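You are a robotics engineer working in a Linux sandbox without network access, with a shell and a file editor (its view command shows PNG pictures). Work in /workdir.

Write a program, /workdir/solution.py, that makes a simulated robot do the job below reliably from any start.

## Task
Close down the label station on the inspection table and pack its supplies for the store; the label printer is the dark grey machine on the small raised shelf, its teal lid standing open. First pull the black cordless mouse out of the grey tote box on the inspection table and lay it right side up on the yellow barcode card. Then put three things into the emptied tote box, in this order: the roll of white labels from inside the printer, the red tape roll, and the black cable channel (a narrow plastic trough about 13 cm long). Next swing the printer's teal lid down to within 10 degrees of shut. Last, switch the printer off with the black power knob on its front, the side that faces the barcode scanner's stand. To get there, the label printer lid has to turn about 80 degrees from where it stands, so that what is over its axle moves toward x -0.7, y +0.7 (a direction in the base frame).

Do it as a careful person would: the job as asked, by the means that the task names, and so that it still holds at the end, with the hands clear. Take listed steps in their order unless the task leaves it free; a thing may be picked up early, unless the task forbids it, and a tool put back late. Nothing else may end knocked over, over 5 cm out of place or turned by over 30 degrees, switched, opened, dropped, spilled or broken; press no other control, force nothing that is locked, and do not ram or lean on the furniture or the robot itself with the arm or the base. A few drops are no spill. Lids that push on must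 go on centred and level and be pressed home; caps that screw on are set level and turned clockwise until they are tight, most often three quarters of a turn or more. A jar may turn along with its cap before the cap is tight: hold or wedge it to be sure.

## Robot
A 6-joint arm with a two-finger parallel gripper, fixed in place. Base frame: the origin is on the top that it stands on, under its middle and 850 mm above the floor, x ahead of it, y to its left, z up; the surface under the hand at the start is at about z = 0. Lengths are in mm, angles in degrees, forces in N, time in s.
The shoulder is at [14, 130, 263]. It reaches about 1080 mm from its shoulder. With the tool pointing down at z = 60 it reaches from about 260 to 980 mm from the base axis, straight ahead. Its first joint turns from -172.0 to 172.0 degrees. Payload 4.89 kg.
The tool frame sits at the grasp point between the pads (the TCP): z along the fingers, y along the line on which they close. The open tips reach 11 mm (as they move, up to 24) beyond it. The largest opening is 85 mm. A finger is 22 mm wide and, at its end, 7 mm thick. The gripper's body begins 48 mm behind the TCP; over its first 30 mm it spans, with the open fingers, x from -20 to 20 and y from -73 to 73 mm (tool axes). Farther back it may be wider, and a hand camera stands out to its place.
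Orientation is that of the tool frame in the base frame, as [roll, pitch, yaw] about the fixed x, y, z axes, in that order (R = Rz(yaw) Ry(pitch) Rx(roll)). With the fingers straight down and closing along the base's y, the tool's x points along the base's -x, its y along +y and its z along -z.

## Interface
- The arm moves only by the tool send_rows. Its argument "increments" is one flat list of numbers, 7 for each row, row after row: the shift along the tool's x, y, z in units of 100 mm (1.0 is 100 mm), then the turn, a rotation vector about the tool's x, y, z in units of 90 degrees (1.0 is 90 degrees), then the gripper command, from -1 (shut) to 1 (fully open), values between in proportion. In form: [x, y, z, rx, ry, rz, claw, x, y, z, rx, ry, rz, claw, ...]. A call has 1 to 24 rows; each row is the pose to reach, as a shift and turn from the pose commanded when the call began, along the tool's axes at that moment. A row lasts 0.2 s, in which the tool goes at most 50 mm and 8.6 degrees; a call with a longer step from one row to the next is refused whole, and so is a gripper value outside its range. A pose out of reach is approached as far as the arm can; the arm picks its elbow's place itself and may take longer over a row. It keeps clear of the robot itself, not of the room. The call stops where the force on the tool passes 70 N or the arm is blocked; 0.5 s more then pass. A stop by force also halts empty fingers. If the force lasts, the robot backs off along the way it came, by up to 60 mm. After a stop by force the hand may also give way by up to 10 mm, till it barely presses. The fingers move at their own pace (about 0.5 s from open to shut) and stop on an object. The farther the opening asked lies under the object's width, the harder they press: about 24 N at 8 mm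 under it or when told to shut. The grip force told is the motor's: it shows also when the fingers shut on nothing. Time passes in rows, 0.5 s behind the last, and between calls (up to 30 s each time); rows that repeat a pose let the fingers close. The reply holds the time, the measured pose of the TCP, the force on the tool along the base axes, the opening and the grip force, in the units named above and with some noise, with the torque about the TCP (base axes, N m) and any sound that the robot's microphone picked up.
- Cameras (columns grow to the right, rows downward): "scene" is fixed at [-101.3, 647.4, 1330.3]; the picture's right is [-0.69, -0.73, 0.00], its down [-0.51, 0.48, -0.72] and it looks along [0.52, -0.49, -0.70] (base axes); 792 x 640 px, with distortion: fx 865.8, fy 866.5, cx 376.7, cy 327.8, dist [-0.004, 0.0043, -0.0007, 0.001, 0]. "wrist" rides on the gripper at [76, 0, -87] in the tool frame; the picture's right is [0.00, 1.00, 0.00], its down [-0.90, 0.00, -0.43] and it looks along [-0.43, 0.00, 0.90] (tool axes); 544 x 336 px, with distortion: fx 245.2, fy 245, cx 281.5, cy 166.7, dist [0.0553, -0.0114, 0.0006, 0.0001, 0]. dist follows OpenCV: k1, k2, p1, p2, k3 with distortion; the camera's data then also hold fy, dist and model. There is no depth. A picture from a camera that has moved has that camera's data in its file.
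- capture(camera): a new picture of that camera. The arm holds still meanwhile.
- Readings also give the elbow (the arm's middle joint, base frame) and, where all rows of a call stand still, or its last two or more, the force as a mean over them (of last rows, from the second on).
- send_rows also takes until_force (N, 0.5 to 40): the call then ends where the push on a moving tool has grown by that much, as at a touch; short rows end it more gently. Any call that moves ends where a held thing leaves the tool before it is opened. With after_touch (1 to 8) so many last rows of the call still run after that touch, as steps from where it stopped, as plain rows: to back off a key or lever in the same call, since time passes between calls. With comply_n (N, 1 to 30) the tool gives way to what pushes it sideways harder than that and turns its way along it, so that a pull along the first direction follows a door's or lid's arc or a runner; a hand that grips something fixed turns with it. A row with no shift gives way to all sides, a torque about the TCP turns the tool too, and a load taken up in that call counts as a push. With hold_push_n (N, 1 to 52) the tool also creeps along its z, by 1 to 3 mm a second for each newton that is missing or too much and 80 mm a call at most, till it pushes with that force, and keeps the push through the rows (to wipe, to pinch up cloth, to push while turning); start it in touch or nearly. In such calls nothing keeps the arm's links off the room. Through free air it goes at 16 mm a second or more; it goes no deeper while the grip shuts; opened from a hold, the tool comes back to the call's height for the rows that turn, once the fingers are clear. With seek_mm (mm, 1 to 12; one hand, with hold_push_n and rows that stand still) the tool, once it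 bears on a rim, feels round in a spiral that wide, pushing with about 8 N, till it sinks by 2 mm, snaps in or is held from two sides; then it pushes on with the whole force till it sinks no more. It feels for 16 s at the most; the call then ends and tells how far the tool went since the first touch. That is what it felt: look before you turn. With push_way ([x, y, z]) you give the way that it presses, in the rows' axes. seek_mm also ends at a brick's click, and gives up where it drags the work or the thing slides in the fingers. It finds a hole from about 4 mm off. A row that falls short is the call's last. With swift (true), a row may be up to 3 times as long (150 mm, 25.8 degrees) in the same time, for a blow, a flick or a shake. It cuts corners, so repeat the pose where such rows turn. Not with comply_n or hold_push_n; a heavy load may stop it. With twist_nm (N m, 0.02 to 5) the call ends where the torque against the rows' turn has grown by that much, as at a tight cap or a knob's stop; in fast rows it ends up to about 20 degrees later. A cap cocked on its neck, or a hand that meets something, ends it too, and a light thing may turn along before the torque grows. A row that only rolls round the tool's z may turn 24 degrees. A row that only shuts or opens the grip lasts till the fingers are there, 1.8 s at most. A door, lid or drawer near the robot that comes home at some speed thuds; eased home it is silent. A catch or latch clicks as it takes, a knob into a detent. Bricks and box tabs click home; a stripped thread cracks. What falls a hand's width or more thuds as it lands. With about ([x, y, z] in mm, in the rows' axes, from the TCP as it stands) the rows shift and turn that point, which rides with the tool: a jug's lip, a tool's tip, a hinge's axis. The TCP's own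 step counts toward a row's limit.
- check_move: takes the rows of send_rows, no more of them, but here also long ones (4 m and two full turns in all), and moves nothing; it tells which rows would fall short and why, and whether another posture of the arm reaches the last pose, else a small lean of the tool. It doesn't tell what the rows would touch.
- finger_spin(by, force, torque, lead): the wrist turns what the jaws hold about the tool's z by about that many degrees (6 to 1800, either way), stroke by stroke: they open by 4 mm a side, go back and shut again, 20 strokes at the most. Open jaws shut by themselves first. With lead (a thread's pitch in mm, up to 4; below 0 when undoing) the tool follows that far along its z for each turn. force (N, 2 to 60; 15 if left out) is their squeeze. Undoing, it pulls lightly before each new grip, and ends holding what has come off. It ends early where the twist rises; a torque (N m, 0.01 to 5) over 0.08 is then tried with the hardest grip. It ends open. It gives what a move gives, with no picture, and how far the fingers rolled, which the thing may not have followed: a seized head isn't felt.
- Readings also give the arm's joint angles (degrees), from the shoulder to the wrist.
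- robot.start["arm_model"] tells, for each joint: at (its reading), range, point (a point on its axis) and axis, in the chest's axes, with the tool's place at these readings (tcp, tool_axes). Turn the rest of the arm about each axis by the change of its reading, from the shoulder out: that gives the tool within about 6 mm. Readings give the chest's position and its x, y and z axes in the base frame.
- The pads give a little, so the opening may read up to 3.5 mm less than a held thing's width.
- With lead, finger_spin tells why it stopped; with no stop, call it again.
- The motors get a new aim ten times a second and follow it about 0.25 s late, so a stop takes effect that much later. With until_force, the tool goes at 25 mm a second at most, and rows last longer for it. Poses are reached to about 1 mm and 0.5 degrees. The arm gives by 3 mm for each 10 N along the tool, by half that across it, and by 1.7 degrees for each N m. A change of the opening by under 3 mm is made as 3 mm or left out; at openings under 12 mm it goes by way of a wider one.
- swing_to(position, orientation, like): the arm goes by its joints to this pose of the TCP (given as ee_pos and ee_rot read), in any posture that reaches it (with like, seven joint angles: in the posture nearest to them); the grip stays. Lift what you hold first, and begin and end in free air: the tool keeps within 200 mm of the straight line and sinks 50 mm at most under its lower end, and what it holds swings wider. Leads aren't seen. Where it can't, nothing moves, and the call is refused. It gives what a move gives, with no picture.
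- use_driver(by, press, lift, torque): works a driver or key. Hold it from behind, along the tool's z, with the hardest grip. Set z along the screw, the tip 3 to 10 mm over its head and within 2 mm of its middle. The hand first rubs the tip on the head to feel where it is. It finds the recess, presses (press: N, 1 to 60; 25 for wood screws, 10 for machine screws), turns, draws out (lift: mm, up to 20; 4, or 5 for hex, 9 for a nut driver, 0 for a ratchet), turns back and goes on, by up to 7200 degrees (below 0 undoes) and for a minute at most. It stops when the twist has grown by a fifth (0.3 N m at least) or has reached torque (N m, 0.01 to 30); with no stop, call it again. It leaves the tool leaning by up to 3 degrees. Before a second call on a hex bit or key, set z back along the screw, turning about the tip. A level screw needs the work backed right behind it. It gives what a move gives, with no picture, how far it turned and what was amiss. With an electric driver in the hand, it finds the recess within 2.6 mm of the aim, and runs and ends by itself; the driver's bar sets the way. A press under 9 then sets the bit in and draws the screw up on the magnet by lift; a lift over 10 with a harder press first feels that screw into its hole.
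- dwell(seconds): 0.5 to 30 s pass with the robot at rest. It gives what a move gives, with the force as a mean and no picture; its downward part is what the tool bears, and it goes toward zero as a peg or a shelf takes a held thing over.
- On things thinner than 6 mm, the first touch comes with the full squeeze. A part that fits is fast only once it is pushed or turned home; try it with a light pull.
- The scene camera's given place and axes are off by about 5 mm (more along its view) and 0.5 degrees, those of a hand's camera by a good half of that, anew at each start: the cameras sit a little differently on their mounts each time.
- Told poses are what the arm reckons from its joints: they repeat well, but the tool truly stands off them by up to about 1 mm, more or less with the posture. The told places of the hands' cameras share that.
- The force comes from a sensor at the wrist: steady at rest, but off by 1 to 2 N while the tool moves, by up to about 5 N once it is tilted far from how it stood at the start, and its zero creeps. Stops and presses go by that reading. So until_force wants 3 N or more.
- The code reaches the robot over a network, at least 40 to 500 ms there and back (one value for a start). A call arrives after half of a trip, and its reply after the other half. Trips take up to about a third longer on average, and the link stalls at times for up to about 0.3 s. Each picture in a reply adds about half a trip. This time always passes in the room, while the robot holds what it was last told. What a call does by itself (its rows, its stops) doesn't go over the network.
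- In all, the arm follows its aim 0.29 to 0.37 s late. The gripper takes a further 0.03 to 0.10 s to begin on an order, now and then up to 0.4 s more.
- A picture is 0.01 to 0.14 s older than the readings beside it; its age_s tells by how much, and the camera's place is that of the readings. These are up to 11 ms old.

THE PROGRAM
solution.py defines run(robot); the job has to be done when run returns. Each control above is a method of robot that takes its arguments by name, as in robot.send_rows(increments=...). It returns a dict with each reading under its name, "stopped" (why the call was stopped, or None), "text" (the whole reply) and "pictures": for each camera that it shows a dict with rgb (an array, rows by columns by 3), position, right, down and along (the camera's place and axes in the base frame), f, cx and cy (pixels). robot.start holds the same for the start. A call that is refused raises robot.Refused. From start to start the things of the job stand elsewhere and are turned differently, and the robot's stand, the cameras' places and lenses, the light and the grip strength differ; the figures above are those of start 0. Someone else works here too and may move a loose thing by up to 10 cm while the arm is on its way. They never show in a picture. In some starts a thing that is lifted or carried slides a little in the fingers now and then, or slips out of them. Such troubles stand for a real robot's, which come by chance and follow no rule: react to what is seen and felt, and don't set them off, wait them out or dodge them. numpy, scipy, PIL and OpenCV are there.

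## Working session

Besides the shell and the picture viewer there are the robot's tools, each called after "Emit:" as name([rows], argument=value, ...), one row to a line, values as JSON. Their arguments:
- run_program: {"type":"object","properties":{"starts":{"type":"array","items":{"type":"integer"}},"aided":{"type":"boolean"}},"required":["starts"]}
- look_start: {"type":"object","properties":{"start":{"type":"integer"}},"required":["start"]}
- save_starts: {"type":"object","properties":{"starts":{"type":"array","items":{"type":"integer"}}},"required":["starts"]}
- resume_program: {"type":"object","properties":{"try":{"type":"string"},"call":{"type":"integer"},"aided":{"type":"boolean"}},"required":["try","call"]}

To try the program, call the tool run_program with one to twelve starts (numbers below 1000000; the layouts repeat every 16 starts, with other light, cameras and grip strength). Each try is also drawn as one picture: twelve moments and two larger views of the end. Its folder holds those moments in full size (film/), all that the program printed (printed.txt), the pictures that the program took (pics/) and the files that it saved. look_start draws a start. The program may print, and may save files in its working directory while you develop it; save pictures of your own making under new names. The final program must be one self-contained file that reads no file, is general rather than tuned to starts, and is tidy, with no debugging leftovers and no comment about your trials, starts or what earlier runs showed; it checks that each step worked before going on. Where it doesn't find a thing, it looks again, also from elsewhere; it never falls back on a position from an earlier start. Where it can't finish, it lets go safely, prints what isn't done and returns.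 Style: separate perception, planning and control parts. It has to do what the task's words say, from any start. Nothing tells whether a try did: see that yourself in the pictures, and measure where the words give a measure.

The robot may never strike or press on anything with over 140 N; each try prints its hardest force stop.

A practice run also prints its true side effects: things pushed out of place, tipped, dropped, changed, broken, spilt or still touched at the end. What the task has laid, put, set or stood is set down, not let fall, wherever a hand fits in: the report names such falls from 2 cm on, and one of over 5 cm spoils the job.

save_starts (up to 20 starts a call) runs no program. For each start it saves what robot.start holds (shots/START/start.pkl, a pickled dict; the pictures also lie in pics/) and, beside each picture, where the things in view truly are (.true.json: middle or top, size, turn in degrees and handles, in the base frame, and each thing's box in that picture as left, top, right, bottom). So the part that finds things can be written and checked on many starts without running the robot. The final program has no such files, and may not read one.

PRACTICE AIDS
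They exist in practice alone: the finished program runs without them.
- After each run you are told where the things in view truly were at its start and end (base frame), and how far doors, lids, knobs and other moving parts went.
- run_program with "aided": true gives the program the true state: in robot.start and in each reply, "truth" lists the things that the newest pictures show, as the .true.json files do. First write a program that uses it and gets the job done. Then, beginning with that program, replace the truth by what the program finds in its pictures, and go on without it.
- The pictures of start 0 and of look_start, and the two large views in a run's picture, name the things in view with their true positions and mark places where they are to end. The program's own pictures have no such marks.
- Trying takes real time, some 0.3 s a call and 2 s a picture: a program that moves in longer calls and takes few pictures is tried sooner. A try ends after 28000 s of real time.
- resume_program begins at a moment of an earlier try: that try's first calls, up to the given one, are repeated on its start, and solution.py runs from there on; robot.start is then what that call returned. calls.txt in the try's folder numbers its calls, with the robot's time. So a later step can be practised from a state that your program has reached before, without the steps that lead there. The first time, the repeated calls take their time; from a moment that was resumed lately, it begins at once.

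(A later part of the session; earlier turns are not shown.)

```bash
cd /workdir; cat parts/d_plan.py
```

```text
# ======================================================================================
# Planning: the station's shape, views, grips, and the moves at the printer
# ======================================================================================

def station_blocks(printer):
    """The fixed furniture, in the frame of the printer that is part of it."""
    monitor = [((-205, 47, 502), (-181, 600, 818)), ((-185, 120, 540), (-145, 460, 770))]
    gantry = [((-153, 162, 0), (-107, 208, 1300)), ((-153, -1500, 897), (-107, 208, 1300))]
    shelf = [((-227, -177, 174), (87, 167, 201)), ((-211, -160, 145), (71, 167, 180))]
    machine = [((-151, -138, 200), (79, 138, 286)), ((-151, -138, 280), (-79, 138, 381), 12),
               ((-165, -106, 299), (-150, -74, 331)), ((-50, 37, 280), (50, 44, 325)), ((-50, -44, 280), (50, -37, 325))]
    parts_bin = [((-30, -30, 0), (195, 150, 130))]
    clamp = [((-262, -525, 0), (-216, -478, 23)), ((-272, -521, 0), (-206, -492, 5)),
             ((-259, -474, 0), (-221, -455, 60)), ((-225, -474, 0), (-200, -455, 36))]
    scanner = [block(printer @ upright((-452, 50, 0), -125), (-70, -42, 105), (64, 42, 278)),
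               block(printer, (-485, 10, 0), (-375, 120, 20))]
    return [block(printer, *box) for box in monitor + gantry + shelf + machine + parts_bin + clamp] + scanner


def lid_blocks(printer, angle, handle=True):
    boxes = [((-6, -141, -5), (157, 141, 3)), ((147, -141, -107), (157, 141, 3)),
             ((-3, -141, -107), (157, -133, 3)), ((-3, 133, -107), (157, 141, 3))]
    return [block(printer @ lid_frame(angle), *box) for box in boxes + [((150, -54, -29), (199, 54, -14))] * handle]


def tote_blocks(tote):
    walls = [((-151, -101, 0), (151, -88, 100)), ((-151, 88, 0), (151, 101, 100)),
             ((-151, -101, 0), (-138, 101, 100)), ((138, -101, 0), (151, 101, 100))]
    return [block(tote, *wall) for wall in walls]


TOTE_FLOOR, TOTE_INSIDE = 4.0, np.array([138.0, 88.0])
TABLE_MIDDLE, TABLE_HALF = np.array([-90.0, -400.0, 0.0]), np.array([540.0, 580.0])
SURVEY_SPOTS = [(150, -230, 0), (-60, -500, 0), (-20, -220, 0), (290, -130, 0), (220, -480, 0), (-260, -600, 0),
                (0, -760, 0), (-330, -90, 0), (-480, -280, 0), (-90, -60, 0), (280, -760, 0)]
PANEL_EYES = [((-400, -230, 450), 50), ((-340, -30, 390), 20), ((-290, -220, 320), 20), ((-320, -80, 340), 20),
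              ((-380, -130, 420), 20), ((-330, -270, 400), 20)]
LID_EYES = [(-30, -410, 500), (-120, -380, 560), (40, -400, 420)]
KNOB_EYES = [(-320, -70, 290), (-330, -110, 320), (-300, -40, 310)]
EYE_SHIFTS = [(0, 0, 0), (0, -30, 0), (0, 0, 30), (-30, 0, 0), (-25, -50, 40)]
NO_CLUTTER = np.zeros((0, 3))

# A thing that is handled: its size, its width between the fingers, the places along it where it can be taken, how
# high over its foot the finger tips then are, and how far it stands out beyond the edges of its look.
Thing = namedtuple("Thing", "name look size width offsets tip_height margin", defaults=(None,) * 5)
MOUSE = Thing("mouse", MOUSE_FLAT, (110, 60, 34), 60, (0, -12, 12), 4, 1.5)
ROLL = Thing("label roll", ROLL_LYING, (77, 60, 77), 60, (0,), None, 3)
TAPE = Thing("red tape roll", TAPE_FLAT, (68, 68, 19), 68, (0,), 3, 1)
CHANNEL = Thing("cable channel", CHANNEL_FLAT, (130, 39, 24), 26, (-21, 21), 3, 6)
TOTE = Thing("tote box", TOTE_OPEN, (300, 200, 100))
CARD = Thing("barcode card", CARD_FLAT, (100, 65, 1))

Grip = namedtuple("Grip", "tool tilt cost")
Landing = namedtuple("Landing", "cost index tool hover")
Pick = namedtuple("Pick", "grip landing awkward")
DOWN = np.diag([-1.0, 1.0, -1.0])
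HOVER = 135.0
ROLL_BEYOND_TCP = 32.0


def thing_block(thing, where, grown=0.0):
    half = np.array(thing.size) / 2 + grown
    return block(where @ pose(thing.size[2] / 2 * EZ), -half, half, min(thing.size) / 5)


def outline_points(thing, where):
    return place(where, np.c_[rectangle(*thing.size[:2], min(thing.size[:2]) / 5), np.full(8, thing.size[2])])


def load_balls(thing, grip):
    points = thing.look.edges.thinned(48).point
    return np.c_[place(inverse(grip.tool), points), np.full(len(points), thing.margin)]


def opening_for(thing):
    return min(85, max(thing.width + 22, thing.size[1] + 10))


def release_opening(thing):
    return thing.width + 12


def grips(thing):
    """Tool poses in the thing's frame, with the fingers closing level across it."""
    found = []
    for yaw in range(0, 360, 180 if thing.look.period else 15):
        for tilt in (0, 10, -10, 20, -20, 32, -32, 45, -45, 58, -58):
            rotation = turn(EZ, yaw) @ turn(EY, tilt) @ DOWN
            z = rotation[:, 2]
            for offset in thing.offsets:
                if thing is ROLL:
                    tcp = thing.size[2] / 2 * EZ - ROLL_BEYOND_TCP * z
                else:
                    tip = offset * EX + (thing.tip_height + 11 * np.hypot(*z[:2])) * EZ + 8 * z * (1, 1, 0)
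                    tcp = tip - tip_reach(thing.width) * z
                found.append(Grip(pose(tcp, rotation), tilt, 0.12 * abs(tilt) + 0.25 * abs(offset)))
    return found


def leant(thing, grip, lean):
    """A grip tipped sideways, for the wrist to pass an obstacle. The thing rolls square to the pads as they shut."""
    pivot = grip.tool[:3, 3] + (tip_reach(thing.width) - 5) * grip.tool[:3, 2]
    rolled = swung(pivot, np.cross(grip.tool[:3, 1], EZ), lean) @ grip.tool
    return shifted(rolled, thing.width / 2 * abs(np.sin(np.radians(lean))) * EZ)


def places_on_card(card):
    """Poses for the mouse with their costs: the nearer to the card's middle and line, the better."""
    spots = [(x, y, yaw) for x in range(-28, 29, 7) for y in range(-20, 21, 5) for yaw in range(0, 360, 15)]
    poses = np.array([card @ upright((x, y, 1), yaw) for x, y, yaw in spots])
    return poses, np.array([0.02 * x * x + 0.04 * y * y + 8 * abs(np.sin(np.radians(yaw))) for x, y, yaw in spots])


def places_in_tote(tote, thing, tape=None):
    """Poses in the tote with their costs. The roll and the tape keep to the ends, to leave room between them.

    Should that room not do, the tape, if it is given, serves as a shelf.
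    """
    wanted, weight = {ROLL.name: (92, 0.3), TAPE.name: (-85, 0.3)}.get(thing.name, (-5, 0.12))
    yaws = range(0, 360, 90 if thing is ROLL else 30)
    spots = [(x, y, yaw) for x in range(-102, 103, 6) for y in range(-50, 51, 10) for yaw in yaws]
    poses = [tote @ upright((x, y, TOTE_FLOOR), yaw) for x, y, yaw in spots]
    costs = [weight * abs(x - wanted) + 0.02 * abs(y) for x, y, _ in spots]
    if tape is not None:
        shelf = shifted(tape, (TAPE.size[2] + thing.margin + 6) * EZ)
        poses += [shelf @ upright((x, y, 0), yaw) for x, y in [(0, 0), *circle(9, 8)] for yaw in range(0, 360, 15)]
    return np.array(poses), np.r_[costs, [20.0] * (len(poses) - len(costs))]


def places_on_table(middle):
    spots = [(x, y, yaw) for x in range(-100, 101, 25) for y in range(-100, 101, 25) for yaw in range(0, 360, 45)]
    return np.array([upright(middle + (x, y, 0), yaw) for x, y, yaw in spots]), np.zeros(len(spots))


def tightness(clearance):
    return np.where(clearance < 1.5, np.inf, np.maximum(15 - clearance, 0) ** 2 / 10)


def landings(planner, tools, costs, clutter, reference, height=HOVER):
    """Yields the tool poses that can be reached from above, about the cheapest first, each with its hover pose."""
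    tips = tools[:, None, :3, 3] + planner.tips[:, :3] @ tools[:, :3, :3].transpose(0, 2, 1)
    room = np.min([(block_distance(tips, b) - planner.tips[:, 3]).min(axis=1) for b in planner.blocks], axis=0)
    q = planner.kin.solve(tools)
    costs = costs + 0.01 * joint_distance(q, reference)
    if len(clutter):
        apart = spatial.cKDTree(clutter[:, :2]).query(tips[..., :2], distance_upper_bound=30)[0] - planner.tips[:, 3]
        costs = costs + np.clip(12 - np.where(tips[..., 2] < 28, apart, 30).min(axis=1), 0, 12) ** 2 / 8
    hovers = np.array([tools, tools])
    hovers[0, :, 2, 3] += height
    hovers[1, :, :3, 3] -= height * tools[:, :3, 2]
    usable = ~np.isnan(planner.kin.solve(hovers)[:, 0]).reshape(2, -1)
    usable[0] &= tools[:, 2, 2] < -0.93
    kept = np.flatnonzero((room > 1.5) & ~np.isnan(q[:, 0]) & usable.any(axis=0))
    kept = kept[np.argsort(costs[kept] + tightness(room[kept]))[:1200]]
    bounds = costs[kept] + tightness(planner.clearance(q[kept], landing=True))
    ready = []
    for bound, k in sorted(zip(bounds, kept))[:120]:
        ready.sort(key=lambda landing: -landing.cost)
        while ready and ready[-1].cost <= bound:
            yield ready.pop()
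        if np.isinf(bound):
            break
        options = [(way + tightness(planner.path_clearance([tools[k]] + line(tools[k], hover, 8), landing=True)), hover)
                   for way, hover in enumerate(hovers[:, k]) if usable[way, k] and planner.path_clearance([hover]) > 5]
        cost, hover = min(options, key=lambda option: option[0], default=(np.inf, None))
        if np.isfinite(cost):
            ready.append(Landing(costs[k] + cost, k, tools[k], hover))
    yield from sorted(ready, key=lambda landing: landing.cost)


def touches(thing):
    """Poses of the shut hand in a thing's frame, with their costs: the lowest edge of its tips is just over the thing."""
    poses, costs = [], []
    for tilt in (0, 12, 24, 34, 42, 48, 54, 60):
        for yaw, spin in product(range(0, 360, 15 if tilt else 360), range(0, 360, 30)):
            rotation = turn(EZ, yaw) @ turn(EY, tilt) @ DOWN @ turn(EZ, spin)
            edge = rotation @ np.r_[(11, 7) * np.clip(-3 * rotation[2, :2], -1, 1), tip_reach(0)]
            for offset in (0, 30, -30, 52, -52) if thing is CHANNEL else (0,):
                poses.append(pose((offset, 0, thing.size[2] + 6) - edge, rotation))
                costs.append(0.05 * tilt + 0.03 * abs(offset))
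    return np.array(poses), np.array(costs)


def freer_places(blocks, thing, where, clutter):
    """Level shifts along which a thing can slide to where the hand has more room over it, the best first."""
    shifts = np.array([np.r_[step, 0] for distance in (30, 55, 80, 105, 135) for step in circle(distance, 24)])
    swept = place(where, thing.look.edges.thinned(32).point) + np.linspace(0.2, 1, 5)[:, None, None, None] * shifts[:, None]
    column = where[:3, 3] + shifts[:, None] + np.arange(60, 400, 40)[:, None] * EZ
    free, room = (np.min([block_distance(points, b) for b in blocks], axis=0) for points in (swept, column))
    costs = 0.15 * np.linalg.norm(shifts, axis=1) - np.minimum(room.min(axis=1), 85) - 4 * np.minimum(free.min(axis=(0, 2)), 3)
    if len(clutter):
        costs += 25 * (spatial.cKDTree(clutter[:, :2]).query(swept[..., :2])[0].min(axis=(0, 2)) < 6)
    return shifts[np.argsort(costs)[:8]]


def camera_turns(sides):
    """Turns of a camera that put what it faced above the middle of its picture, and to the given sides."""
    return np.array([pose((0, 0, 0), turn(EZ, roll) @ turn(EY, side) @ turn(EX, -up))
                     for roll in range(0, 360, 20) for up in (4, 14, 24) for side in sides])


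def eyes_over(target, distance):
    """Places to look down on a point from, each with a cost."""
    ways = [(0, 0)] + [(lean, bearing) for lean in (18, 36, 54) for bearing in range(0, 360, 45)]
    return [(target + distance * turn(EZ, bearing) @ turn(EY, lean) @ EZ, 0.2 * lean) for lean, bearing in ways]


def ranked_views(planner, hand_camera, screens, eyes, points, reference, margin, sides):
    """Tool poses from which the hand camera sees most of the points, the best first."""
    turns, tools, costs, open_rays = camera_turns(sides) @ inverse(hand_camera.pose), [], [], []
    for eye, cost in eyes:
        free = distance_to_blocks(eye, unit(points - eye), screens) > np.linalg.norm(points - eye, axis=1) - 8
        tools += list(tool_pose(eye, points.mean(axis=0) - eye, np.array([0.8, 0.6, 0.01])) @ turns)
        costs += [cost] * len(turns)
        open_rays += [free] * len(turns)
    tools = np.array(tools)
    local = (points - tools[:, None, :3, 3]) @ tools[:, :3, :3]
    seen = (hand_camera.shows(local) & np.array(open_rays)).mean(axis=1)
    border = np.abs(2 * hand_camera.project(local) / hand_camera.size - 1).max(axis=(1, 2))
    q = planner.kin.solve(tools)
    clearance = planner.clearance(q)
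    costs = (np.array(costs) + 60 * (1 - seen) + 6 * np.minimum(border, 1) + 0.03 * joint_distance(q, reference)
             + 0.3 * np.maximum(margin + 15 - clearance, 0))
    return [tools[k] for k in np.argsort(costs) if clearance[k] >= margin and seen[k] > 0.3]


# Stations of the tool in the printer's frame: x, y, z, then its lean sideways, its pitch from straight down, its yaw.
WAY_TO_WINDOW = np.array([(-200, -90, 480, 40, 60, 0), (-85, -20, 470, 40, 52, 0), (-58, 0, 409, 4, 62, 0)], float)


def station_poses(printer, stations):
    flat = np.reshape(stations, (-1, 6))
    poses = np.tile(np.eye(4), (len(flat), 1, 1))
    poses[:, :3, :3] = Rotation.from_euler("xyz", flat[:, 3:] * (1, -1, 1) + (180, 0, 0), degrees=True).as_matrix()
    poses[:, :3, 3] = flat[:, :3]
    return (printer @ poses).reshape(np.shape(stations)[:-1] + (4, 4))


def way_to_roll(kinematics, blocks, printer, roll):
    """Tool poses from the window between the printer's head and its lid to a grip on the roll, or None.

    Two stations and the grip's angles are varied at random, round after round, toward the widest clearance.
    """
    local, window = inverse(printer) @ roll, WAY_TO_WINDOW[-1]
    axis, yaw = local[:3, 3] + ROLL.size[2] / 2 * EZ, wrap(yaw_of(local), 180)
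    blocks = [b for b in blocks if block_distance(place(printer, window[:3]), b) < 260]
    hand = Planner(kinematics, blocks, opening_for(ROLL))
    rims = Edges.prism(circle(38), -29, 29, 1, 16).moved(shifted(ON_SIDE, ROLL_BEYOND_TCP * EZ)).point

    def ways(choices):
        angles = choices[:, 12:] + (0, 0, yaw)
        pointing = station_poses(np.eye(4), np.c_[0 * angles, angles])[:, :3, 2]
        grip = np.c_[axis - ROLL_BEYOND_TCP * pointing, angles]
        corners = [window + 0 * grip, (window + grip) / 2 + choices[:, :6], grip + choices[:, 6:12], grip]
        stations = [a + s * (b - a) for a, b in zip(corners, corners[1:]) for s in np.arange(1, 6) / 5]
        return station_poses(printer, np.stack(stations, axis=1))

    def clearances(poses):
        points = poses[..., None, :3, 3] + rims @ np.swapaxes(poses[..., :3, :3], -1, -2)
        return (hand.clearance(kinematics.solve(poses)).reshape(poses.shape[:-2]),
                np.min([block_distance(points, b).min(axis=-1) for b in blocks], axis=0))

    usual = np.array([7, 0, -2, 0, 3, 0, -3, 0, 12, 0, 6, 0, 0, 30, 0], float)
    scale = np.array([8, 8, 8, 4, 6, 4, 6, 4, 5, 3, 5, 3, 3, 8, 3], float)
    mean, spread, random = usual, scale, np.random.default_rng(0)
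    for _ in range(14):
        choices = mean + spread * random.standard_normal((60, 15))
        free, free_load = clearances(ways(choices))
        costs = (np.logaddexp.reduce(-np.c_[free, free_load + 6] / 2.5, axis=1)
                 + np.square((choices - usual) / scale) @ np.r_[[0.01] * 12, 0.1, 0.01, 0.1])
        best = choices[np.argsort(costs)[:10]]
        mean, spread = best.mean(axis=0), 0.6 * spread + 0.4 * best.std(axis=0)
    way = ways(mean[None])[0]
    free, free_load = clearances(way)
    return list(way) if free.min() > 0 and free_load.min() > -4 else None


LID_HANDLE = np.array([191.5, 0, -21.4])
LID_PULLED = 25


def handle_grip(printer, angle, lean):
    """The tool with its fingers on either side of the lid's handle bar."""
    pointing = turn(EY, -np.interp(angle, (25, 40, 60, 85), (60, 52, 42, 32))) @ -EZ
    square = tool_pose(place(lid_frame(angle), LID_HANDLE), pointing, np.cross(EY, pointing))
    return printer @ backed(square @ pose((0, 0, 0), turn(EY, -lean)), 10)


def lid_push(printer, angle, yaw):
    """The shut finger tips on top of the lid."""
    touch = place(lid_frame(angle), (125, 70, 0))
    return printer @ backed(tool_pose(touch, (0.3, 0.15, -1), turn(EZ, yaw) @ EY), tip_reach(0))


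def knob_grip(printer, angle, tilt):
    """The fingers on the knob's blade, tilted in the blade's plane so that the hand passes over the shelf."""
    blade = knob_pointer(angle)
    pointing = np.cos(np.radians(tilt)) * EX - np.sin(np.radians(tilt)) * blade
    upper_corner = 23.5 * pointing + 11 * np.cross(pointing, np.cross(blade, EX))
    return printer @ tool_pose(KNOB + 2 * blade - upper_corner, pointing, np.cross(blade, EX))
```

```bash
cd /workdir; sed -n 1,330p parts/f_task.py
```

```text
# ======================================================================================
# The job
# ======================================================================================

class Station:
    """What is known of the station, and the robot's ways of moving about in it and looking at it."""

    def __init__(self, robot):
        self.arm = Arm(robot)
        self.printer, self.lid = None, LID_OPEN
        self.panel_pictures = []
        self.seen, self.hints = {}, {}
        self.load = None

    # ---- what is in the way

    def blocks(self, without=None):
        blocks = station_blocks(self.printer) + lid_blocks(self.printer, self.lid)
        if TOTE.name in self.seen and without is not TOTE:
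            blocks += tote_blocks(self.seen[TOTE.name])
        return blocks + [thing_block(thing, self.seen[thing.name]) for thing in (MOUSE, ROLL, TAPE, CHANNEL)
                         if thing.name in self.seen and thing is not without]

    def load_blocks(self, tool):
        return [thing_block(self.load[0], tool @ inverse(self.load[1].tool), 6)] if self.load else []

    def screens(self, without=None):
        return self.blocks(without) + [ROBOT_MAST, ROBOT_STAND] + self.load_blocks(self.arm.tool)

    def planner(self):
        return Planner(self.arm.kin, self.blocks(), self.arm.gap, *([load_balls(*self.load)] if self.load else []))

    def in_tote(self, point):
        tote = self.seen.get(TOTE.name)
        return tote is not None and bool(np.all(np.abs(place(inverse(tote), point)[:2]) < TOTE_INSIDE))

    # ---- moving

    def check_load(self):
        if self.load and self.arm.gap < self.load[0].width / 2:
            thing, self.load = self.load[0], None
            self.hints[thing.name] = self.level_at(self.arm.tool[:3, 3] * (1, 1, 0))
            self.arm.set_opening(release_opening(thing))
            raise Slipped(thing.name)

    def move(self, poses, *steps, **guards):
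        arrived = self.arm.follow(poses, *steps, **guards)
        self.check_load()
        return arrived

    def travel(self, goal):
        """Takes the tool to a pose by a free way; False if there is none."""
        for _ in range(3):
            route = self.planner().route(self.arm.joints, self.arm.kin.solve(goal)[0])
            if route is None:
                return False
            arrived = self.arm.follow_joints(route, 0.6 if self.load else 0.9)
            self.check_load()
            if arrived:
                return True
        raise Failure("the arm keeps being stopped on its way")

    # ---- looking

    def look(self, eyes, points, without=None, margin=15, unlike=()):
        """A picture of the points from the best of the places, turned unlike the given pictures; or None."""
        camera = self.arm.hand_camera().screened(self.load_blocks(np.eye(4)))
        sides = (-32, 0, 32) if self.load else (0,)
        views = ranked_views(self.planner(), camera, self.blocks(without), eyes, points, self.arm.joints, margin, sides)
        views.sort(key=lambda tool: any(tool[:3, 1] @ picture.pose[:3, 0] > 0.4 for picture in unlike))
        return self.arm.picture("wrist") if any(self.travel(tool) for tool in views[:6]) else None

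    def look_down(self, thing, where, distance):
        return self.look(eyes_over(where[:3, 3], distance), outline_points(thing, where), thing)

    def find_printer(self):
        picture = self.arm.picture("scene", self.arm.robot.start["pictures"]["scene"])
        home = self.arm.joints
        for swing in (-25, 20, -50, None):
            printer, sureness = find_printer(picture)
            if sureness < 0.5:
                printer, sureness = find_printer(self.arm.picture("wrist"))
            if sureness >= 0.5:
                self.printer = printer
                return
            if swing is not None:
                aside = home + (swing, -10, -5, 0, 0, 0)
                self.arm.follow(self.arm.kin.forward(np.linspace(self.arm.joints, aside, 12)), until_force=15)
                picture = self.arm.picture("scene")
        raise Failure("the printer was not found")

    def measure_printer(self):
        """Fits the printer's place, and the hand camera's on its mount, to its panel seen from several sides."""
        for eye, margin in PANEL_EYES:
            eyes = [(place(self.printer, np.add(eye, shift)), 0.05 * np.linalg.norm(shift)) for shift in EYE_SHIFTS]
            points = place(self.printer, PANEL.thinned(16).point)
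            picture = self.look(eyes, points, margin=margin, unlike=self.panel_pictures[-2:])
            if picture and not self.panel_pictures:
                printer, sureness = find_printer(picture)
                self.printer = printer if sureness > 0.5 else self.printer
            if picture:
                self.refit_printer(picture)
            if len(self.panel_pictures) == 4:
                break
        if sum(support(match_edges(p, PANEL, "light", self.printer, 4)) > 0.7 for p in self.panel_pictures) < 2:
            raise Failure("the printer's panel could not be measured")

    def refit_printer(self, picture):
        self.panel_pictures.append(picture.screened([]))
        spread = (2.5, 0.3) if len(self.panel_pictures) > 1 else None
        (self.printer,), change = adjust(self.panel_pictures, [(PANEL, "light")], [self.printer], (12, 8, 5, 3, 2, 2), spread)
        self.arm.mount_error = self.arm.mount_error @ change

    def sightings(self, picture, thing, near=None, within=170):
        """Where a picture shows a thing, all over the table or near a point, the likeliest first."""
        middle = self.printer @ pose(TABLE_MIDDLE) if near is None else upright(near * (1, 1, 0), yaw_of(self.printer))
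        found = search(picture.screened(self.screens(thing)), thing.look, middle, TABLE_HALF if near is None else (within,) * 2,
                       [self.seen[thing.name]] if thing.name in self.seen else [])
        return [self.seated_in_tote(picture, thing, s) if thing is not TOTE and self.in_tote(s.pose[:3, 3]) else s
                for s in found]

    def seated_in_tote(self, picture, thing, s):
        """A sighting fitted anew at the height of the tote's floor, or of the tape if it lies over that."""
        tape = self.seen.get(TAPE.name) if thing is CHANNEL else None
        on_tape = tape is not None and np.linalg.norm(tape[:2, 3] - s.pose[:2, 3]) < 32
        height = TOTE_FLOOR + on_tape * TAPE.size[2]
        toward_eye = (picture.eye - s.pose[:3, 3]) / (picture.eye[2] - s.pose[2, 3])
        return sighting(picture, s.look, shifted(s.pose, (height - s.pose[2, 3]) * toward_eye), (4, 2))

    def notice(self, picture, thing, near=None):
        """Notes a thing's place if the picture shows it beyond doubt, or else as a hint if it may be there."""
        found = self.sightings(picture, thing, near)
        for s in found:
            if is_sure(s, picture, 0.45 if self.load and thing is TOTE else 0.65):
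                self.seen[thing.name] = self.headed_as_before(thing, s.pose)
                self.hints.pop(thing.name, None)
                return True
        for s in found[:1]:
            if s.quality > s.look.sure - 0.1 and s.share > 0.2:
                self.hints[thing.name] = s.pose
        return False

    def headed_as_before(self, thing, where):
        """Of the poses that a thing's symmetry allows, the one nearest to its last heading."""
        before = yaw_of(self.seen.get(thing.name, self.printer))
        return upright(where[:3, 3], before + (wrap(yaw_of(where) - before, thing.look.period) if thing.look.period else 0))

    def locate(self, thing):
        """Looks for a thing where it was, where the scene camera suggests, and then all over the table."""
        looked = []
        for where in self.places_to_look(thing):
            while where is not None and all(np.linalg.norm(where[:2, 3] - spot[:2]) > 40 for spot in looked):
                looked.append(where[:3, 3])
                picture = self.look_down(thing, where, 420 if thing is TOTE else 330)
                if picture and self.notice(picture, thing):
                    self.notice_others(picture, thing)
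                    return picture
                where = self.take_hint(thing)
        raise Failure(f"the {thing.name} was not found")

    def locate_with_holder(self, thing):
        """Looks for a thing, and measures the tote anew if the thing is in there."""
        picture = self.locate(thing)
        if self.in_tote(self.seen[thing.name][:3, 3]):
            self.locate(TOTE)
        return picture

    def places_to_look(self, thing):
        yield self.seen.get(thing.name)
        yield self.take_hint(thing)
        for s in self.sightings(self.arm.picture("scene"), thing)[:2]:
            if s.quality > s.look.sure - 0.2 and s.share > 0.3:
                yield s.pose
        for spot in SURVEY_SPOTS:
            yield self.printer @ pose(spot)

    def take_hint(self, thing):
        return self.hints.pop(thing.name, None)

    def notice_others(self, picture, wanted):
        for thing in (CARD, TAPE, CHANNEL):
            if thing is not wanted and thing.name not in self.seen and not (self.load and self.load[0] is thing):
                self.notice(picture, thing)

    def level_at(self, point):
        return upright(point, yaw_of(self.printer))

    def still_there(self, picture, thing):
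        """False if the picture speaks against a thing being where it was seen."""
        where = self.seen[thing.name]
        s = sighting(picture.screened(self.screens(thing)), thing.look, where, (5, 3))
        distance, angle = separation(s.pose, where)
        return s.share < 0.15 or (s.quality > 0.44 and distance < 7 and angle < 5)

    def clutter(self, picture, thing):
        """What lies on the table round a thing, other than itself."""
        where = self.seen[thing.name]
        if self.in_tote(where[:3, 3]):
            return NO_CLUTTER
        points = find_clutter(picture.screened(self.screens(thing)), where[:3, 3])
        return points[distance_to_blocks(picture.eye, unit(points - picture.eye), [thing_block(thing, where, 4)]) == np.inf]


class Handling:
    """Picks things up and sets them down."""

    ATTEMPTS = 8
    AWKWARD, NO_LANDING = 22.0, 500.0
    LONGEST_SLIDE = 35.0

    def __init__(self, station):
        self.station, self.arm = station, station.arm

    def landings_for(self, thing, grip, places, clutter):
        planner = Planner(self.arm.kin, self.station.blocks(thing), release_opening(thing), load_balls(thing, grip))
        poses, costs = places
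        return landings(planner, poses @ grip.tool, costs, clutter, self.arm.joints)

    def plan_pick(self, thing, places, clutter):
        """The grip that is best both for taking the thing and for setting it down, or None."""
        options = [(k, grip, lean) for k, grip in enumerate(grips(thing)) for lean in (0, 4, -4, 8, -8)]
        planner = Planner(self.arm.kin, self.station.blocks(thing), opening_for(thing))
        tools = self.station.seen[thing.name] @ np.array([leant(thing, grip, lean) for _, grip, lean in options])
        costs = np.array([grip.cost + 0.025 * thing.width * abs(lean) for _, grip, lean in options])
        best, least, later = None, np.inf, {}
        for landing in landings(planner, tools, costs, clutter, self.arm.joints):
            if landing.cost + min(later.values(), default=0) > least + 3:
                break
            number, grip, _ = options[landing.index]
            kind = number if thing.look.period else grip.tilt
            if kind not in later:
                onward = next(self.landings_for(thing, grip, places, NO_CLUTTER), None)
                later[kind] = onward.cost if onward else self.NO_LANDING
            if landing.cost + later[kind] < least:
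                least = landing.cost + later[kind]
                best = Pick(grip, landing, landing.cost > self.AWKWARD or later[kind] == self.NO_LANDING)
        return best

    def fetch(self, thing, places, missed_before):
        """Takes a thing where it was last seen, or else looks for it. One that lies awkwardly is slid clear first."""
        station = self.station
        if thing.name in station.seen and self.pick(thing, places(), insist=False):
            return
        picture = station.locate_with_holder(thing)
        for _ in range(2):
            plan = self.plan_pick(thing, places(), NO_CLUTTER)
            if (plan and not plan.awkward and not missed_before) or not self.slide_out(thing, station.clutter(picture, thing)):
                break
            picture, missed_before = station.locate_with_holder(thing), False
        self.pick(thing, places(), insist=True)

    def pick(self, thing, places, insist):
        """Takes a thing from where it rests; False if it was not there, lies awkwardly or the grip missed."""
        station = self.station
        self.arm.set_opening(opening_for(thing))
        plan = self.plan_pick(thing, places, NO_CLUTTER)
        if plan and plan.awkward and not insist:
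            return False
        for _ in range(4):
            if not plan or not station.travel(plan.landing.hover):
                break
            picture = self.arm.picture("wrist")
            moved_tote = not station.still_there(picture, TOTE)
            if moved_tote:
                station.locate(TOTE)
            before = station.seen[thing.name][:3, 3]
            if moved_tote or not station.notice(picture, thing, before):
                return False
            if np.linalg.norm(station.seen[thing.name][:3, 3] - before) > 25:
                return False
            plan = self.plan_pick(thing, places, station.clutter(picture, thing))
            if plan and np.all(np.less(separation(self.arm.tool, plan.landing.hover), (15, 8))):
                break
        if plan and station.travel(plan.landing.hover):
            return self.take(thing, plan.grip, plan.landing)
        if insist:
            raise NoRoom("the hand has no room to take it")
        return False

    def take(self, thing, grip, landing):
        station = self.station
        if station.move([landing.tool], 6, until_force=8) and self.close_on(thing, grip):
            station.move([shifted(landing.tool, 4 * EZ), partway(landing.tool, landing.hover, 0.25)], 5)
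            station.move([landing.hover], 15)
            return True
        self.arm.set_opening(opening_for(thing))
        station.move([landing.hover], 10)
        return False

    def close_on(self, thing, grip):
        self.arm.set_opening(0)
        if not thing.width - 7 < self.arm.gap < thing.size[1] + 6:
            return False
        self.station.load = thing, grip
        self.station.seen.pop(thing.name, None)
        return True

    def slide_out(self, thing, clutter):
        """Draws a thing to a freer place with the shut finger tips; False if there is no room even for those."""
        if thing is ROLL:
            return False
        station, where = self.station, self.station.seen[thing.name]
        planner = Planner(self.arm.kin, station.blocks(thing), 0, landing_floor=0)
        tools, costs = touches(thing)
        down = -(6 if thing is MOUSE else thing.size[2] + 4) * EZ
        shifts = freer_places(planner.blocks + [ROBOT_STAND], thing, where, clutter)
        self.arm.set_opening(0)
        for landing in islice(landings(planner, where @ tools, costs, NO_CLUTTER, self.arm.joints, 100), 60):
            for shift in shifts:
                way = [shifted(landing.tool, step) for step in (0, down, down + shift, shift)] + [shifted(landing.hover, shift)]
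                if planner.path_clearance(polyline(way, 10), landing=True) > 3 and station.travel(landing.hover):
                    self.draw(thing, landing, down, shift)
                    return True
        return False

    def draw(self, thing, landing, down, shift):
        station = self.station
        if station.move([landing.tool], 6, until_force=8):
            station.move([shifted(landing.tool, down - 10 * EZ)], 2, until_force=4)
            station.move([shifted(self.arm.tool, shift)], 6, hold_push_n=5, push_way=(-self.arm.tool[2, :3]).tolist())
            drawn = (self.arm.tool[:3, 3] - landing.tool[:3, 3]) * (1, 1, 0)
            station.seen[thing.name] = shifted(station.seen[thing.name], drawn)
            station.move([shifted(landing.tool, drawn), shifted(landing.hover, drawn)], 10)
        else:
            station.move([landing.hover], 10)

    def take_roll_from_printer(self):
        """Reaches in for the roll and comes out again, with it if the grip held; False if the roll is not in there."""
        station = self.station
        self.arm.set_opening(opening_for(ROLL))
```

```bash
cd /workdir; sed -n 331,600p parts/f_task.py; cat tools/devlog.py tools/stress.py
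```

```text
        way = list(station_poses(station.printer, WAY_TO_WINDOW))
        if not station.travel(way[0]):
            raise Failure("there is no free way to the printer")
        try:
            if not station.move(way[1:], 12, 4, until_force=15):
                raise Failure("the way into the printer is blocked")
            roll = find_roll_in_printer(self.arm.picture("wrist"), station.printer)
            if roll is not None:
                descent = way_to_roll(self.arm.kin, station.blocks(), station.printer, roll)
                if descent is None:
                    raise NoRoom("the hand has no room to take it")
                way += descent
                if not (station.move(descent, 8, 3, until_force=10) and self.close_on(ROLL, grips(ROLL)[0])):
                    self.arm.set_opening(opening_for(ROLL))
        finally:
            self.retrace(way)
        return roll is not None

    def retrace(self, way):
        """Goes back to the start of a way from wherever on it the tool is, even if the load is lost meanwhile."""
        way = [way[0]] + polyline(way, 10, 3)
        for _ in range(3):
            nearest = int(np.argmin([np.add(*separation(self.arm.tool, t)) for t in way]))
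            if self.arm.follow(way[nearest::-1], 12, 4):
                break
        self.station.check_load()

    def set_down(self, places, clutter, target=None):
        """Lowers the load till it rests, and lets go; False if there is no room or the target has moved."""
        station, (thing, grip) = self.station, self.station.load
        choices = [g for g in grips(thing) if abs(g.tilt) <= 20] if thing is ROLL else [grip]
        options = [(landing.cost + g.cost, landing, g) for g in choices
                   for landing in islice(self.landings_for(thing, g, places, clutter), 3)]
        options.sort(key=lambda option: option[0])
        _, landing, grip = next((option for option in options if station.travel(option[1].hover)), (None,) * 3)
        if landing is None or target and not station.still_there(self.arm.picture("wrist"), target):
            return False
        if station.move([shifted(landing.tool, 14 * EZ)], 6, until_force=8):
            station.move([shifted(landing.tool, -28 * EZ)], 2, until_force=5)
        if self.arm.tool[2, 3] - landing.tool[2, 3] > self.LONGEST_SLIDE:
            station.move([landing.hover], 10)
            return False
        station.load = None
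        self.arm.set_opening(max(release_opening(thing), min(self.arm.gap + 10, 85)))
        station.seen[thing.name] = landing.tool @ inverse(grip.tool)
        station.move([shifted(self.arm.tool, 12 * EZ), partway(landing.tool, landing.hover, 0.4)], 6)
        station.move([landing.hover], 20)
        return True

    def bring(self, thing, target, places, is_placed):
        """Moves a thing onto or into a target, and looks that it is there."""
        station, in_printer, trouble = self.station, thing is ROLL, "it kept being lost"
        for attempt in range(self.ATTEMPTS):
            try:
                if in_printer:
                    in_printer = self.take_roll_from_printer()
                else:
                    self.fetch(thing, places, missed_before=attempt in (3, 5))
                if station.load:
                    in_printer = False
                    if self.deliver(target, places) and is_placed():
                        return
            except Slipped:
                pass
            except NoRoom as lack:
                trouble = lack
                if not in_printer and is_placed():
                    return
        raise Failure(f"the {thing.name} could not be brought to the {target.name} ({trouble})")

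    def deliver(self, target, places):
        """Sets the load down on its target; or else aside, to be taken with a better grip."""
        station = self.station
        for attempt in range(3):
            picture = station.locate(target) if attempt or target is CARD else None
            if self.set_down(places(), station.clutter(picture, target) if target is CARD else NO_CLUTTER, target):
                return True
        self.put_aside()
        return False

    def put_aside(self):
        """Sets whatever is held down on the table nearby."""
        station = self.station
        for spot in SURVEY_SPOTS[:3]:
            middle = place(station.printer, spot)
            picture = station.look_down(CARD, station.level_at(middle), 330)
            clutter = find_clutter(picture.screened(station.screens()), middle, 200) if picture else NO_CLUTTER
            if self.set_down(places_on_table(middle), clutter):
                return
        raise Failure(f"there is no room to set the {station.load[0].name} down")


class Job:
    """The steps of closing down the label station."""

    def __init__(self, robot):
        self.station = Station(robot)
        self.handling = Handling(self.station)
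        self.arm = self.station.arm

    def survey(self):
        station = self.station
        station.find_printer()
        scene = self.arm.picture("scene", self.arm.robot.start["pictures"]["scene"])
        for thing in (TOTE, CARD, TAPE, CHANNEL):
            station.notice(scene, thing)
        station.measure_printer()
        station.notice(station.locate(TOTE), MOUSE, station.seen[TOTE.name][:3, 3])
        station.locate(CARD)

    def lay_mouse_on_card(self):
        self.handling.bring(MOUSE, CARD, lambda: places_on_card(self.station.seen[CARD.name]), self.mouse_is_on_card)

    def mouse_is_on_card(self):
        station = self.station
        picture = station.locate(MOUSE)
        offset = place(inverse(station.seen[CARD.name]), station.seen[MOUSE.name][:3, 3])
        return abs(offset[0]) < 35 and abs(offset[1]) < 25 and stray_yellow(picture, station.seen[CARD.name]) < 400

    def pack(self, thing):
        seen = self.station.seen

        def places():
            return places_in_tote(seen[TOTE.name], thing, seen.get(TAPE.name) if thing is CHANNEL else None)

        self.handling.bring(thing, TOTE, places, lambda: self.is_packed(thing))

    def is_packed(self, thing):
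        picture = self.station.locate(TOTE)
        if not self.station.notice(picture, thing, self.station.seen[TOTE.name][:3, 3]):
            self.station.locate(thing)
        return self.station.in_tote(self.station.seen[thing.name][:3, 3])

    def measure_lid(self):
        station = self.station
        points = place(station.printer @ lid_frame(station.lid), [(x, 145, z) for x in (0, 151) for z in (0, -105)])
        for eye in LID_EYES:
            eyes = [(place(station.printer, np.add(eye, shift)), 0.05 * np.linalg.norm(shift)) for shift in EYE_SHIFTS]
            picture = station.look(eyes, points)
            angle, sureness = find_lid_angle(picture, station.printer) if picture else (None, 0)
            if sureness > 0.4:
                station.lid = angle
                return angle
        raise Failure("the lid was not seen")

    def shut_lid(self):
        for _ in range(6):
            angle = self.measure_lid()
            if angle <= 6:
                return
            if angle > LID_PULLED + 12:
                self.pull_lid(angle)
            else:
                self.push_lid(angle)
        raise Failure("the lid did not shut")

    def pull_lid(self, angle):
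        """Swings the lid most of the way down by its handle, which lies loosely between the fingers."""
        station, printer = self.station, self.station.printer
        arc = np.linspace(angle, LID_PULLED, 2 + int((angle - LID_PULLED) / 2))

        def clearance(lean):
            return min(Planner(self.arm.kin, station_blocks(printer) + lid_blocks(printer, a, False), 40).path_clearance(
                [handle_grip(printer, a, lean)]) for a in arc[::3])

        lean = max((25, 32, 18, 40), key=lambda lean: min(clearance(lean), 8))
        self.arm.set_opening(40)
        first = handle_grip(printer, angle, lean)
        if not station.travel(backed(first, 60)):
            raise Failure("there is no free way to the lid's handle")
        if station.move([first], 6, until_force=8):
            self.arm.set_opening(20)
            station.move([handle_grip(printer, a, lean) for a in arc], 10, 3, until_force=25)
            station.lid = min(arc, key=lambda a: separation(self.arm.tool, handle_grip(printer, a, lean))[0])
            self.arm.set_opening(32)
        station.move([backed(self.arm.tool, 60)], 10)

    def push_lid(self, angle):
        """Eases the lid home with the finger tips on its top."""
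        station, printer = self.station, self.station.printer
        self.arm.set_opening(0)
        arc = np.linspace(angle + 4, -4, 23)
        planner = Planner(self.arm.kin, station_blocks(printer), 0)
        yaw = max((0, 45, -45, 180), key=lambda yaw: min(planner.path_clearance([lid_push(printer, a, yaw) for a in arc]), 25))
        if not station.travel(shifted(lid_push(printer, arc[0], yaw), 25 * EZ)):
            raise Failure("there is no free way to the top of the lid")
        station.move([lid_push(printer, a, yaw) for a in arc], 6, until_force=15)
        station.lid = max(0, min(arc, key=lambda a: separation(self.arm.tool, lid_push(printer, a, yaw))[0]))
        station.move([shifted(self.arm.tool, 60 * EZ)], 10)

    def read_panel(self):
        """The knob's angle, and whether the lamp is lit."""
        station = self.station
        points = place(station.printer, np.array([KNOB - 20 * EX + d for d in (30 * EY, -30 * EY)] + [LAMP - 10 * EX]))
        for eye in KNOB_EYES:
            eyes = [(place(station.printer, np.add(eye, shift)), 0.1 * np.linalg.norm(shift)) for shift in EYE_SHIFTS]
            picture = station.look(eyes, points)
            if picture:
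                (angle, sureness), lit = find_knob_angle(picture, station.printer), lamp_is_lit(picture, station.printer)
                if sureness > 0.15 and lit is not None:
                    return angle, lit
        raise Failure("the power knob was not seen")

    def switch_off(self):
        angle = KNOB_ON
        for _ in range(3):
            self.turn_knob(angle)
            angle, lit = self.read_panel()
            if not lit and angle < KNOB_OFF + 20:
                return
        raise Failure("the printer did not switch off")

    def turn_knob(self, angle):
        station = self.station
        self.arm.set_opening(28)
        arc = np.linspace(angle, KNOB_OFF, 2 + int((angle - KNOB_OFF) / 4))
        planner = Planner(self.arm.kin, station.blocks(), 28)
        tilt = max((38, 42, 34, 46), key=lambda tilt: min(
            planner.path_clearance([backed(knob_grip(station.printer, a, tilt), 6) for a in arc]), 6))
        if not station.travel(backed(knob_grip(station.printer, angle, tilt), 60)):
            raise Failure("there is no free way to the power knob")
        station.refit_printer(self.arm.picture("wrist"))
        if station.move([knob_grip(station.printer, angle, tilt)], 4, until_force=6):
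            self.arm.set_opening(0)
            if 3 < self.arm.gap < 14:
                station.move([knob_grip(station.printer, a, tilt) for a in arc], 10, 4.5, until_force=25)
            self.arm.set_opening(25)
        station.move([backed(self.arm.tool, 60)], 8)

    def withdraw(self):
        """Lets go of anything held and takes the hand well clear."""
        station = self.station
        if station.load:
            self.handling.put_aside()
        if TOTE.name in station.seen:
            station.look_down(TOTE, station.seen[TOTE.name], 450)


def run(robot):
    job = Job(robot)
    steps = [("find the things", job.survey),
             ("lay the mouse on the card", job.lay_mouse_on_card),
             ("put the label roll into the tote", lambda: job.pack(ROLL)),
             ("put the red tape into the tote", lambda: job.pack(TAPE)),
             ("put the cable channel into the tote", lambda: job.pack(CHANNEL)),
             ("shut the printer's lid", job.shut_lid),
             ("switch the printer off", job.switch_off)]
    try:
        while steps:
            steps[0][1]()
            steps.pop(0)
        print("The label station is closed down.")
    except (Failure, robot.Refused) as trouble:
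        print(f"Stopped, as {trouble}. Not done: {'; '.join(name for name, _ in steps)}.")
    try:
        job.withdraw()
    except (Failure, Slipped, robot.Refused) as trouble:
        print(f"The hand could not be withdrawn: {trouble}.")


# ---- development logging
import time as _time, traceback as _tb
_L = {"f": None, "n": 0}
def _log(*a):
    print(*a, file=_L["f"], flush=True)
def _fmt(T):
    st = _L.get("st")
    if T is None: return "None"
    if st is not None and st.printer is not None: T = inverse(st.printer) @ T
    return f"({T[0,3]:.1f},{T[1,3]:.1f},{T[2,3]:.1f}|{yaw_of(T):.0f},t{np.degrees(np.arccos(min(1,abs(T[2,2])))):.0f})"
def _wrap(cls, name, show):
    f = getattr(cls, name) if cls else globals()[name]
    def g(*a, **k):
        t0 = _time.process_time(); r = f(*a, **k)
        m = show(r, *a, **k)
        if m: _log(f"[{_L['n']}] {name} {m} {_time.process_time()-t0:.1f}s")
        return r
    setattr(cls, name, g) if cls else globals().__setitem__(name, g)
def _send_show(r, s, poses, **g):
    _L["n"] += 1; d = s.reading
    return f"t={d['t']:.0f} n={len(poses)} {g or ''} {_fmt(s.tool)} err={separation(s.tool,poses[-1])[0]:.1f} F={d['contact_force']} gap={d['finger_gap']} {(d['stopped'] or '')[:75]} {[l[:70] for l in d['text'].splitlines() if 'heard' in l or 'leant' in l] or ''}"
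def _pic_show(r, s, camera, data=None):
    if data is None: _L["n"] += 1
    return camera + " eye " + _fmt(r.pose)
_wrap(Arm, "_send", _send_show); _wrap(Arm, "picture", _pic_show)
_wrap(Station, "sightings", lambda r, s, p, th, *a: th.name + " " + " ".join(f"{_fmt(x.pose)}{x.quality:.2f}/{x.share:.1f}" for x in r[:3]))
_wrap(Station, "still_there", lambda r, s, p, th: f"{th.name} {r} q={(lambda x: (round(x.quality,2), round(x.share,2), np.round(separation(x.pose,s.seen[th.name]),1)))(sighting(p,th.look,s.seen[th.name],(5,3)))}")
_wrap(Station, "refit_printer", lambda r, s, p: f"base {s.printer[:2,3].round(2).tolist()} {yaw_of(s.printer):.2f} mount {s.arm.mount_error[:3,3].round(1)} {Rotation.from_matrix(s.arm.mount_error[:3,:3]).as_rotvec(degrees=True).round(2)}")
_wrap(Station, "clutter", lambda r, *a: f"{len(r)}")
_wrap(Station, "travel", lambda r, s, g: "" if r else "NO ROUTE " + _fmt(g))
_wrap(Handling, "plan_pick", lambda r, s, th, *a: f"{th.name} tilt {r[0].tilt} cost {r[1].cost:.1f} {_fmt(r[1].tool)} {r[2]}" if r else "None")
_wrap(Handling, "slide_out", lambda r, s, th, *a: f"{th.name} {r}")
_wrap(Handling, "set_down", lambda r, *a: f"{r}")
for _n in ("stray_yellow", "find_lid_angle", "find_knob_angle", "lamp_is_lit"): _wrap(None, _n, lambda r, *a: f"{r}")
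_wrap(None, "find_printer", lambda r, *a: f"{_fmt(r[0])} {r[1]:.2f}")
_wrap(None, "search", lambda r, p, look, m, *a: "roll " + " ".join(f"{_fmt(x.pose)}{x.quality:.2f}/{x.share:.1f}" for x in r[:3]) if m[2,3] > 200 else "")
_wrap(None, "way_to_roll", lambda r, *a: f"{r and [_fmt(t) for t in r[4::5]]}")
_init = Station.__init__
def _i(s, robot): _L["st"] = s; _init(s, robot)
Station.__init__ = _i
_run = run
def run(robot):
    _L["f"] = open("log.txt", "w"); t0 = _time.time()
    try: _run(robot)
    except Exception: _log(_tb.format_exc()); print(_tb.format_exc()[-1500:])
    print([l for l in _L["st"].arm.reading["text"].splitlines() if "hardest" in l], "calls", _L["n"], "wall", round(_time.time() - t0), "cpu", round(_time.process_time()))


# ---- stress test: deliberate drops, for practising recovery
_rng = np.random.default_rng(int(_time.time()))
_D = {"left": None, "done": set()}
_ROWS = {"mouse": 75, "label roll": 105, "red tape roll": 65, "cable channel": 75}
_plain_send = Arm._send
def _dropping_send(s, poses, **g):
    st = _L["st"]
    if st.load and st.load[0].name not in _D["done"] and s.gap > 10:
        if _D["left"] is None: _D["left"] = int(_rng.integers(8, _ROWS[st.load[0].name]))
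        if _D["left"] < len(poses):
            k = _D["left"]; name = st.load[0].name; _D["done"].add(name); _D["left"] = None
            here, rows = inverse(s.tool), []
            for i, step in enumerate(here @ t for t in poses[:k + 3]):
                rows += [*step[:3, 3] / 100, *Rotation.from_matrix(step[:3, :3]).as_rotvec(degrees=True) / 90, -1 if i < k else min(85, s.gap + 5) / 42.5 - 1]
            s.reading = s.robot.send_rows(increments=[float(v) for v in rows]); _L["n"] += 1
            _log(f"[{_L['n']}] DROP {name} at {_fmt(poses[k])}")
            s.reading = s.robot.dwell(seconds=1); _L["n"] += 1
            _plain_send(s, [s.tool] * 3)
            return False
        _D["left"] -= len(poses)
    return _plain_send(s, poses, **g)
Arm._send = _dropping_send
def _run(robot):
    job = Job(robot); st = job.station; job.survey(); out = []
    for name, step in (("mouse", job.lay_mouse_on_card), ("roll", lambda: job.pack(ROLL)), ("tape", lambda: job.pack(TAPE)), ("channel", lambda: job.pack(CHANNEL))):
        _D["left"] = None
        try:
            step(); out.append(name + " ok")
        except Failure as e:
            out.append(f"{name} FAILED {e}"); _log(f"[{_L['n']}] FAILED {name} {e}")
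            if st.load: job.handling.put_aside()
    print("; ".join(out)); _log("RESULT", "; ".join(out))
```

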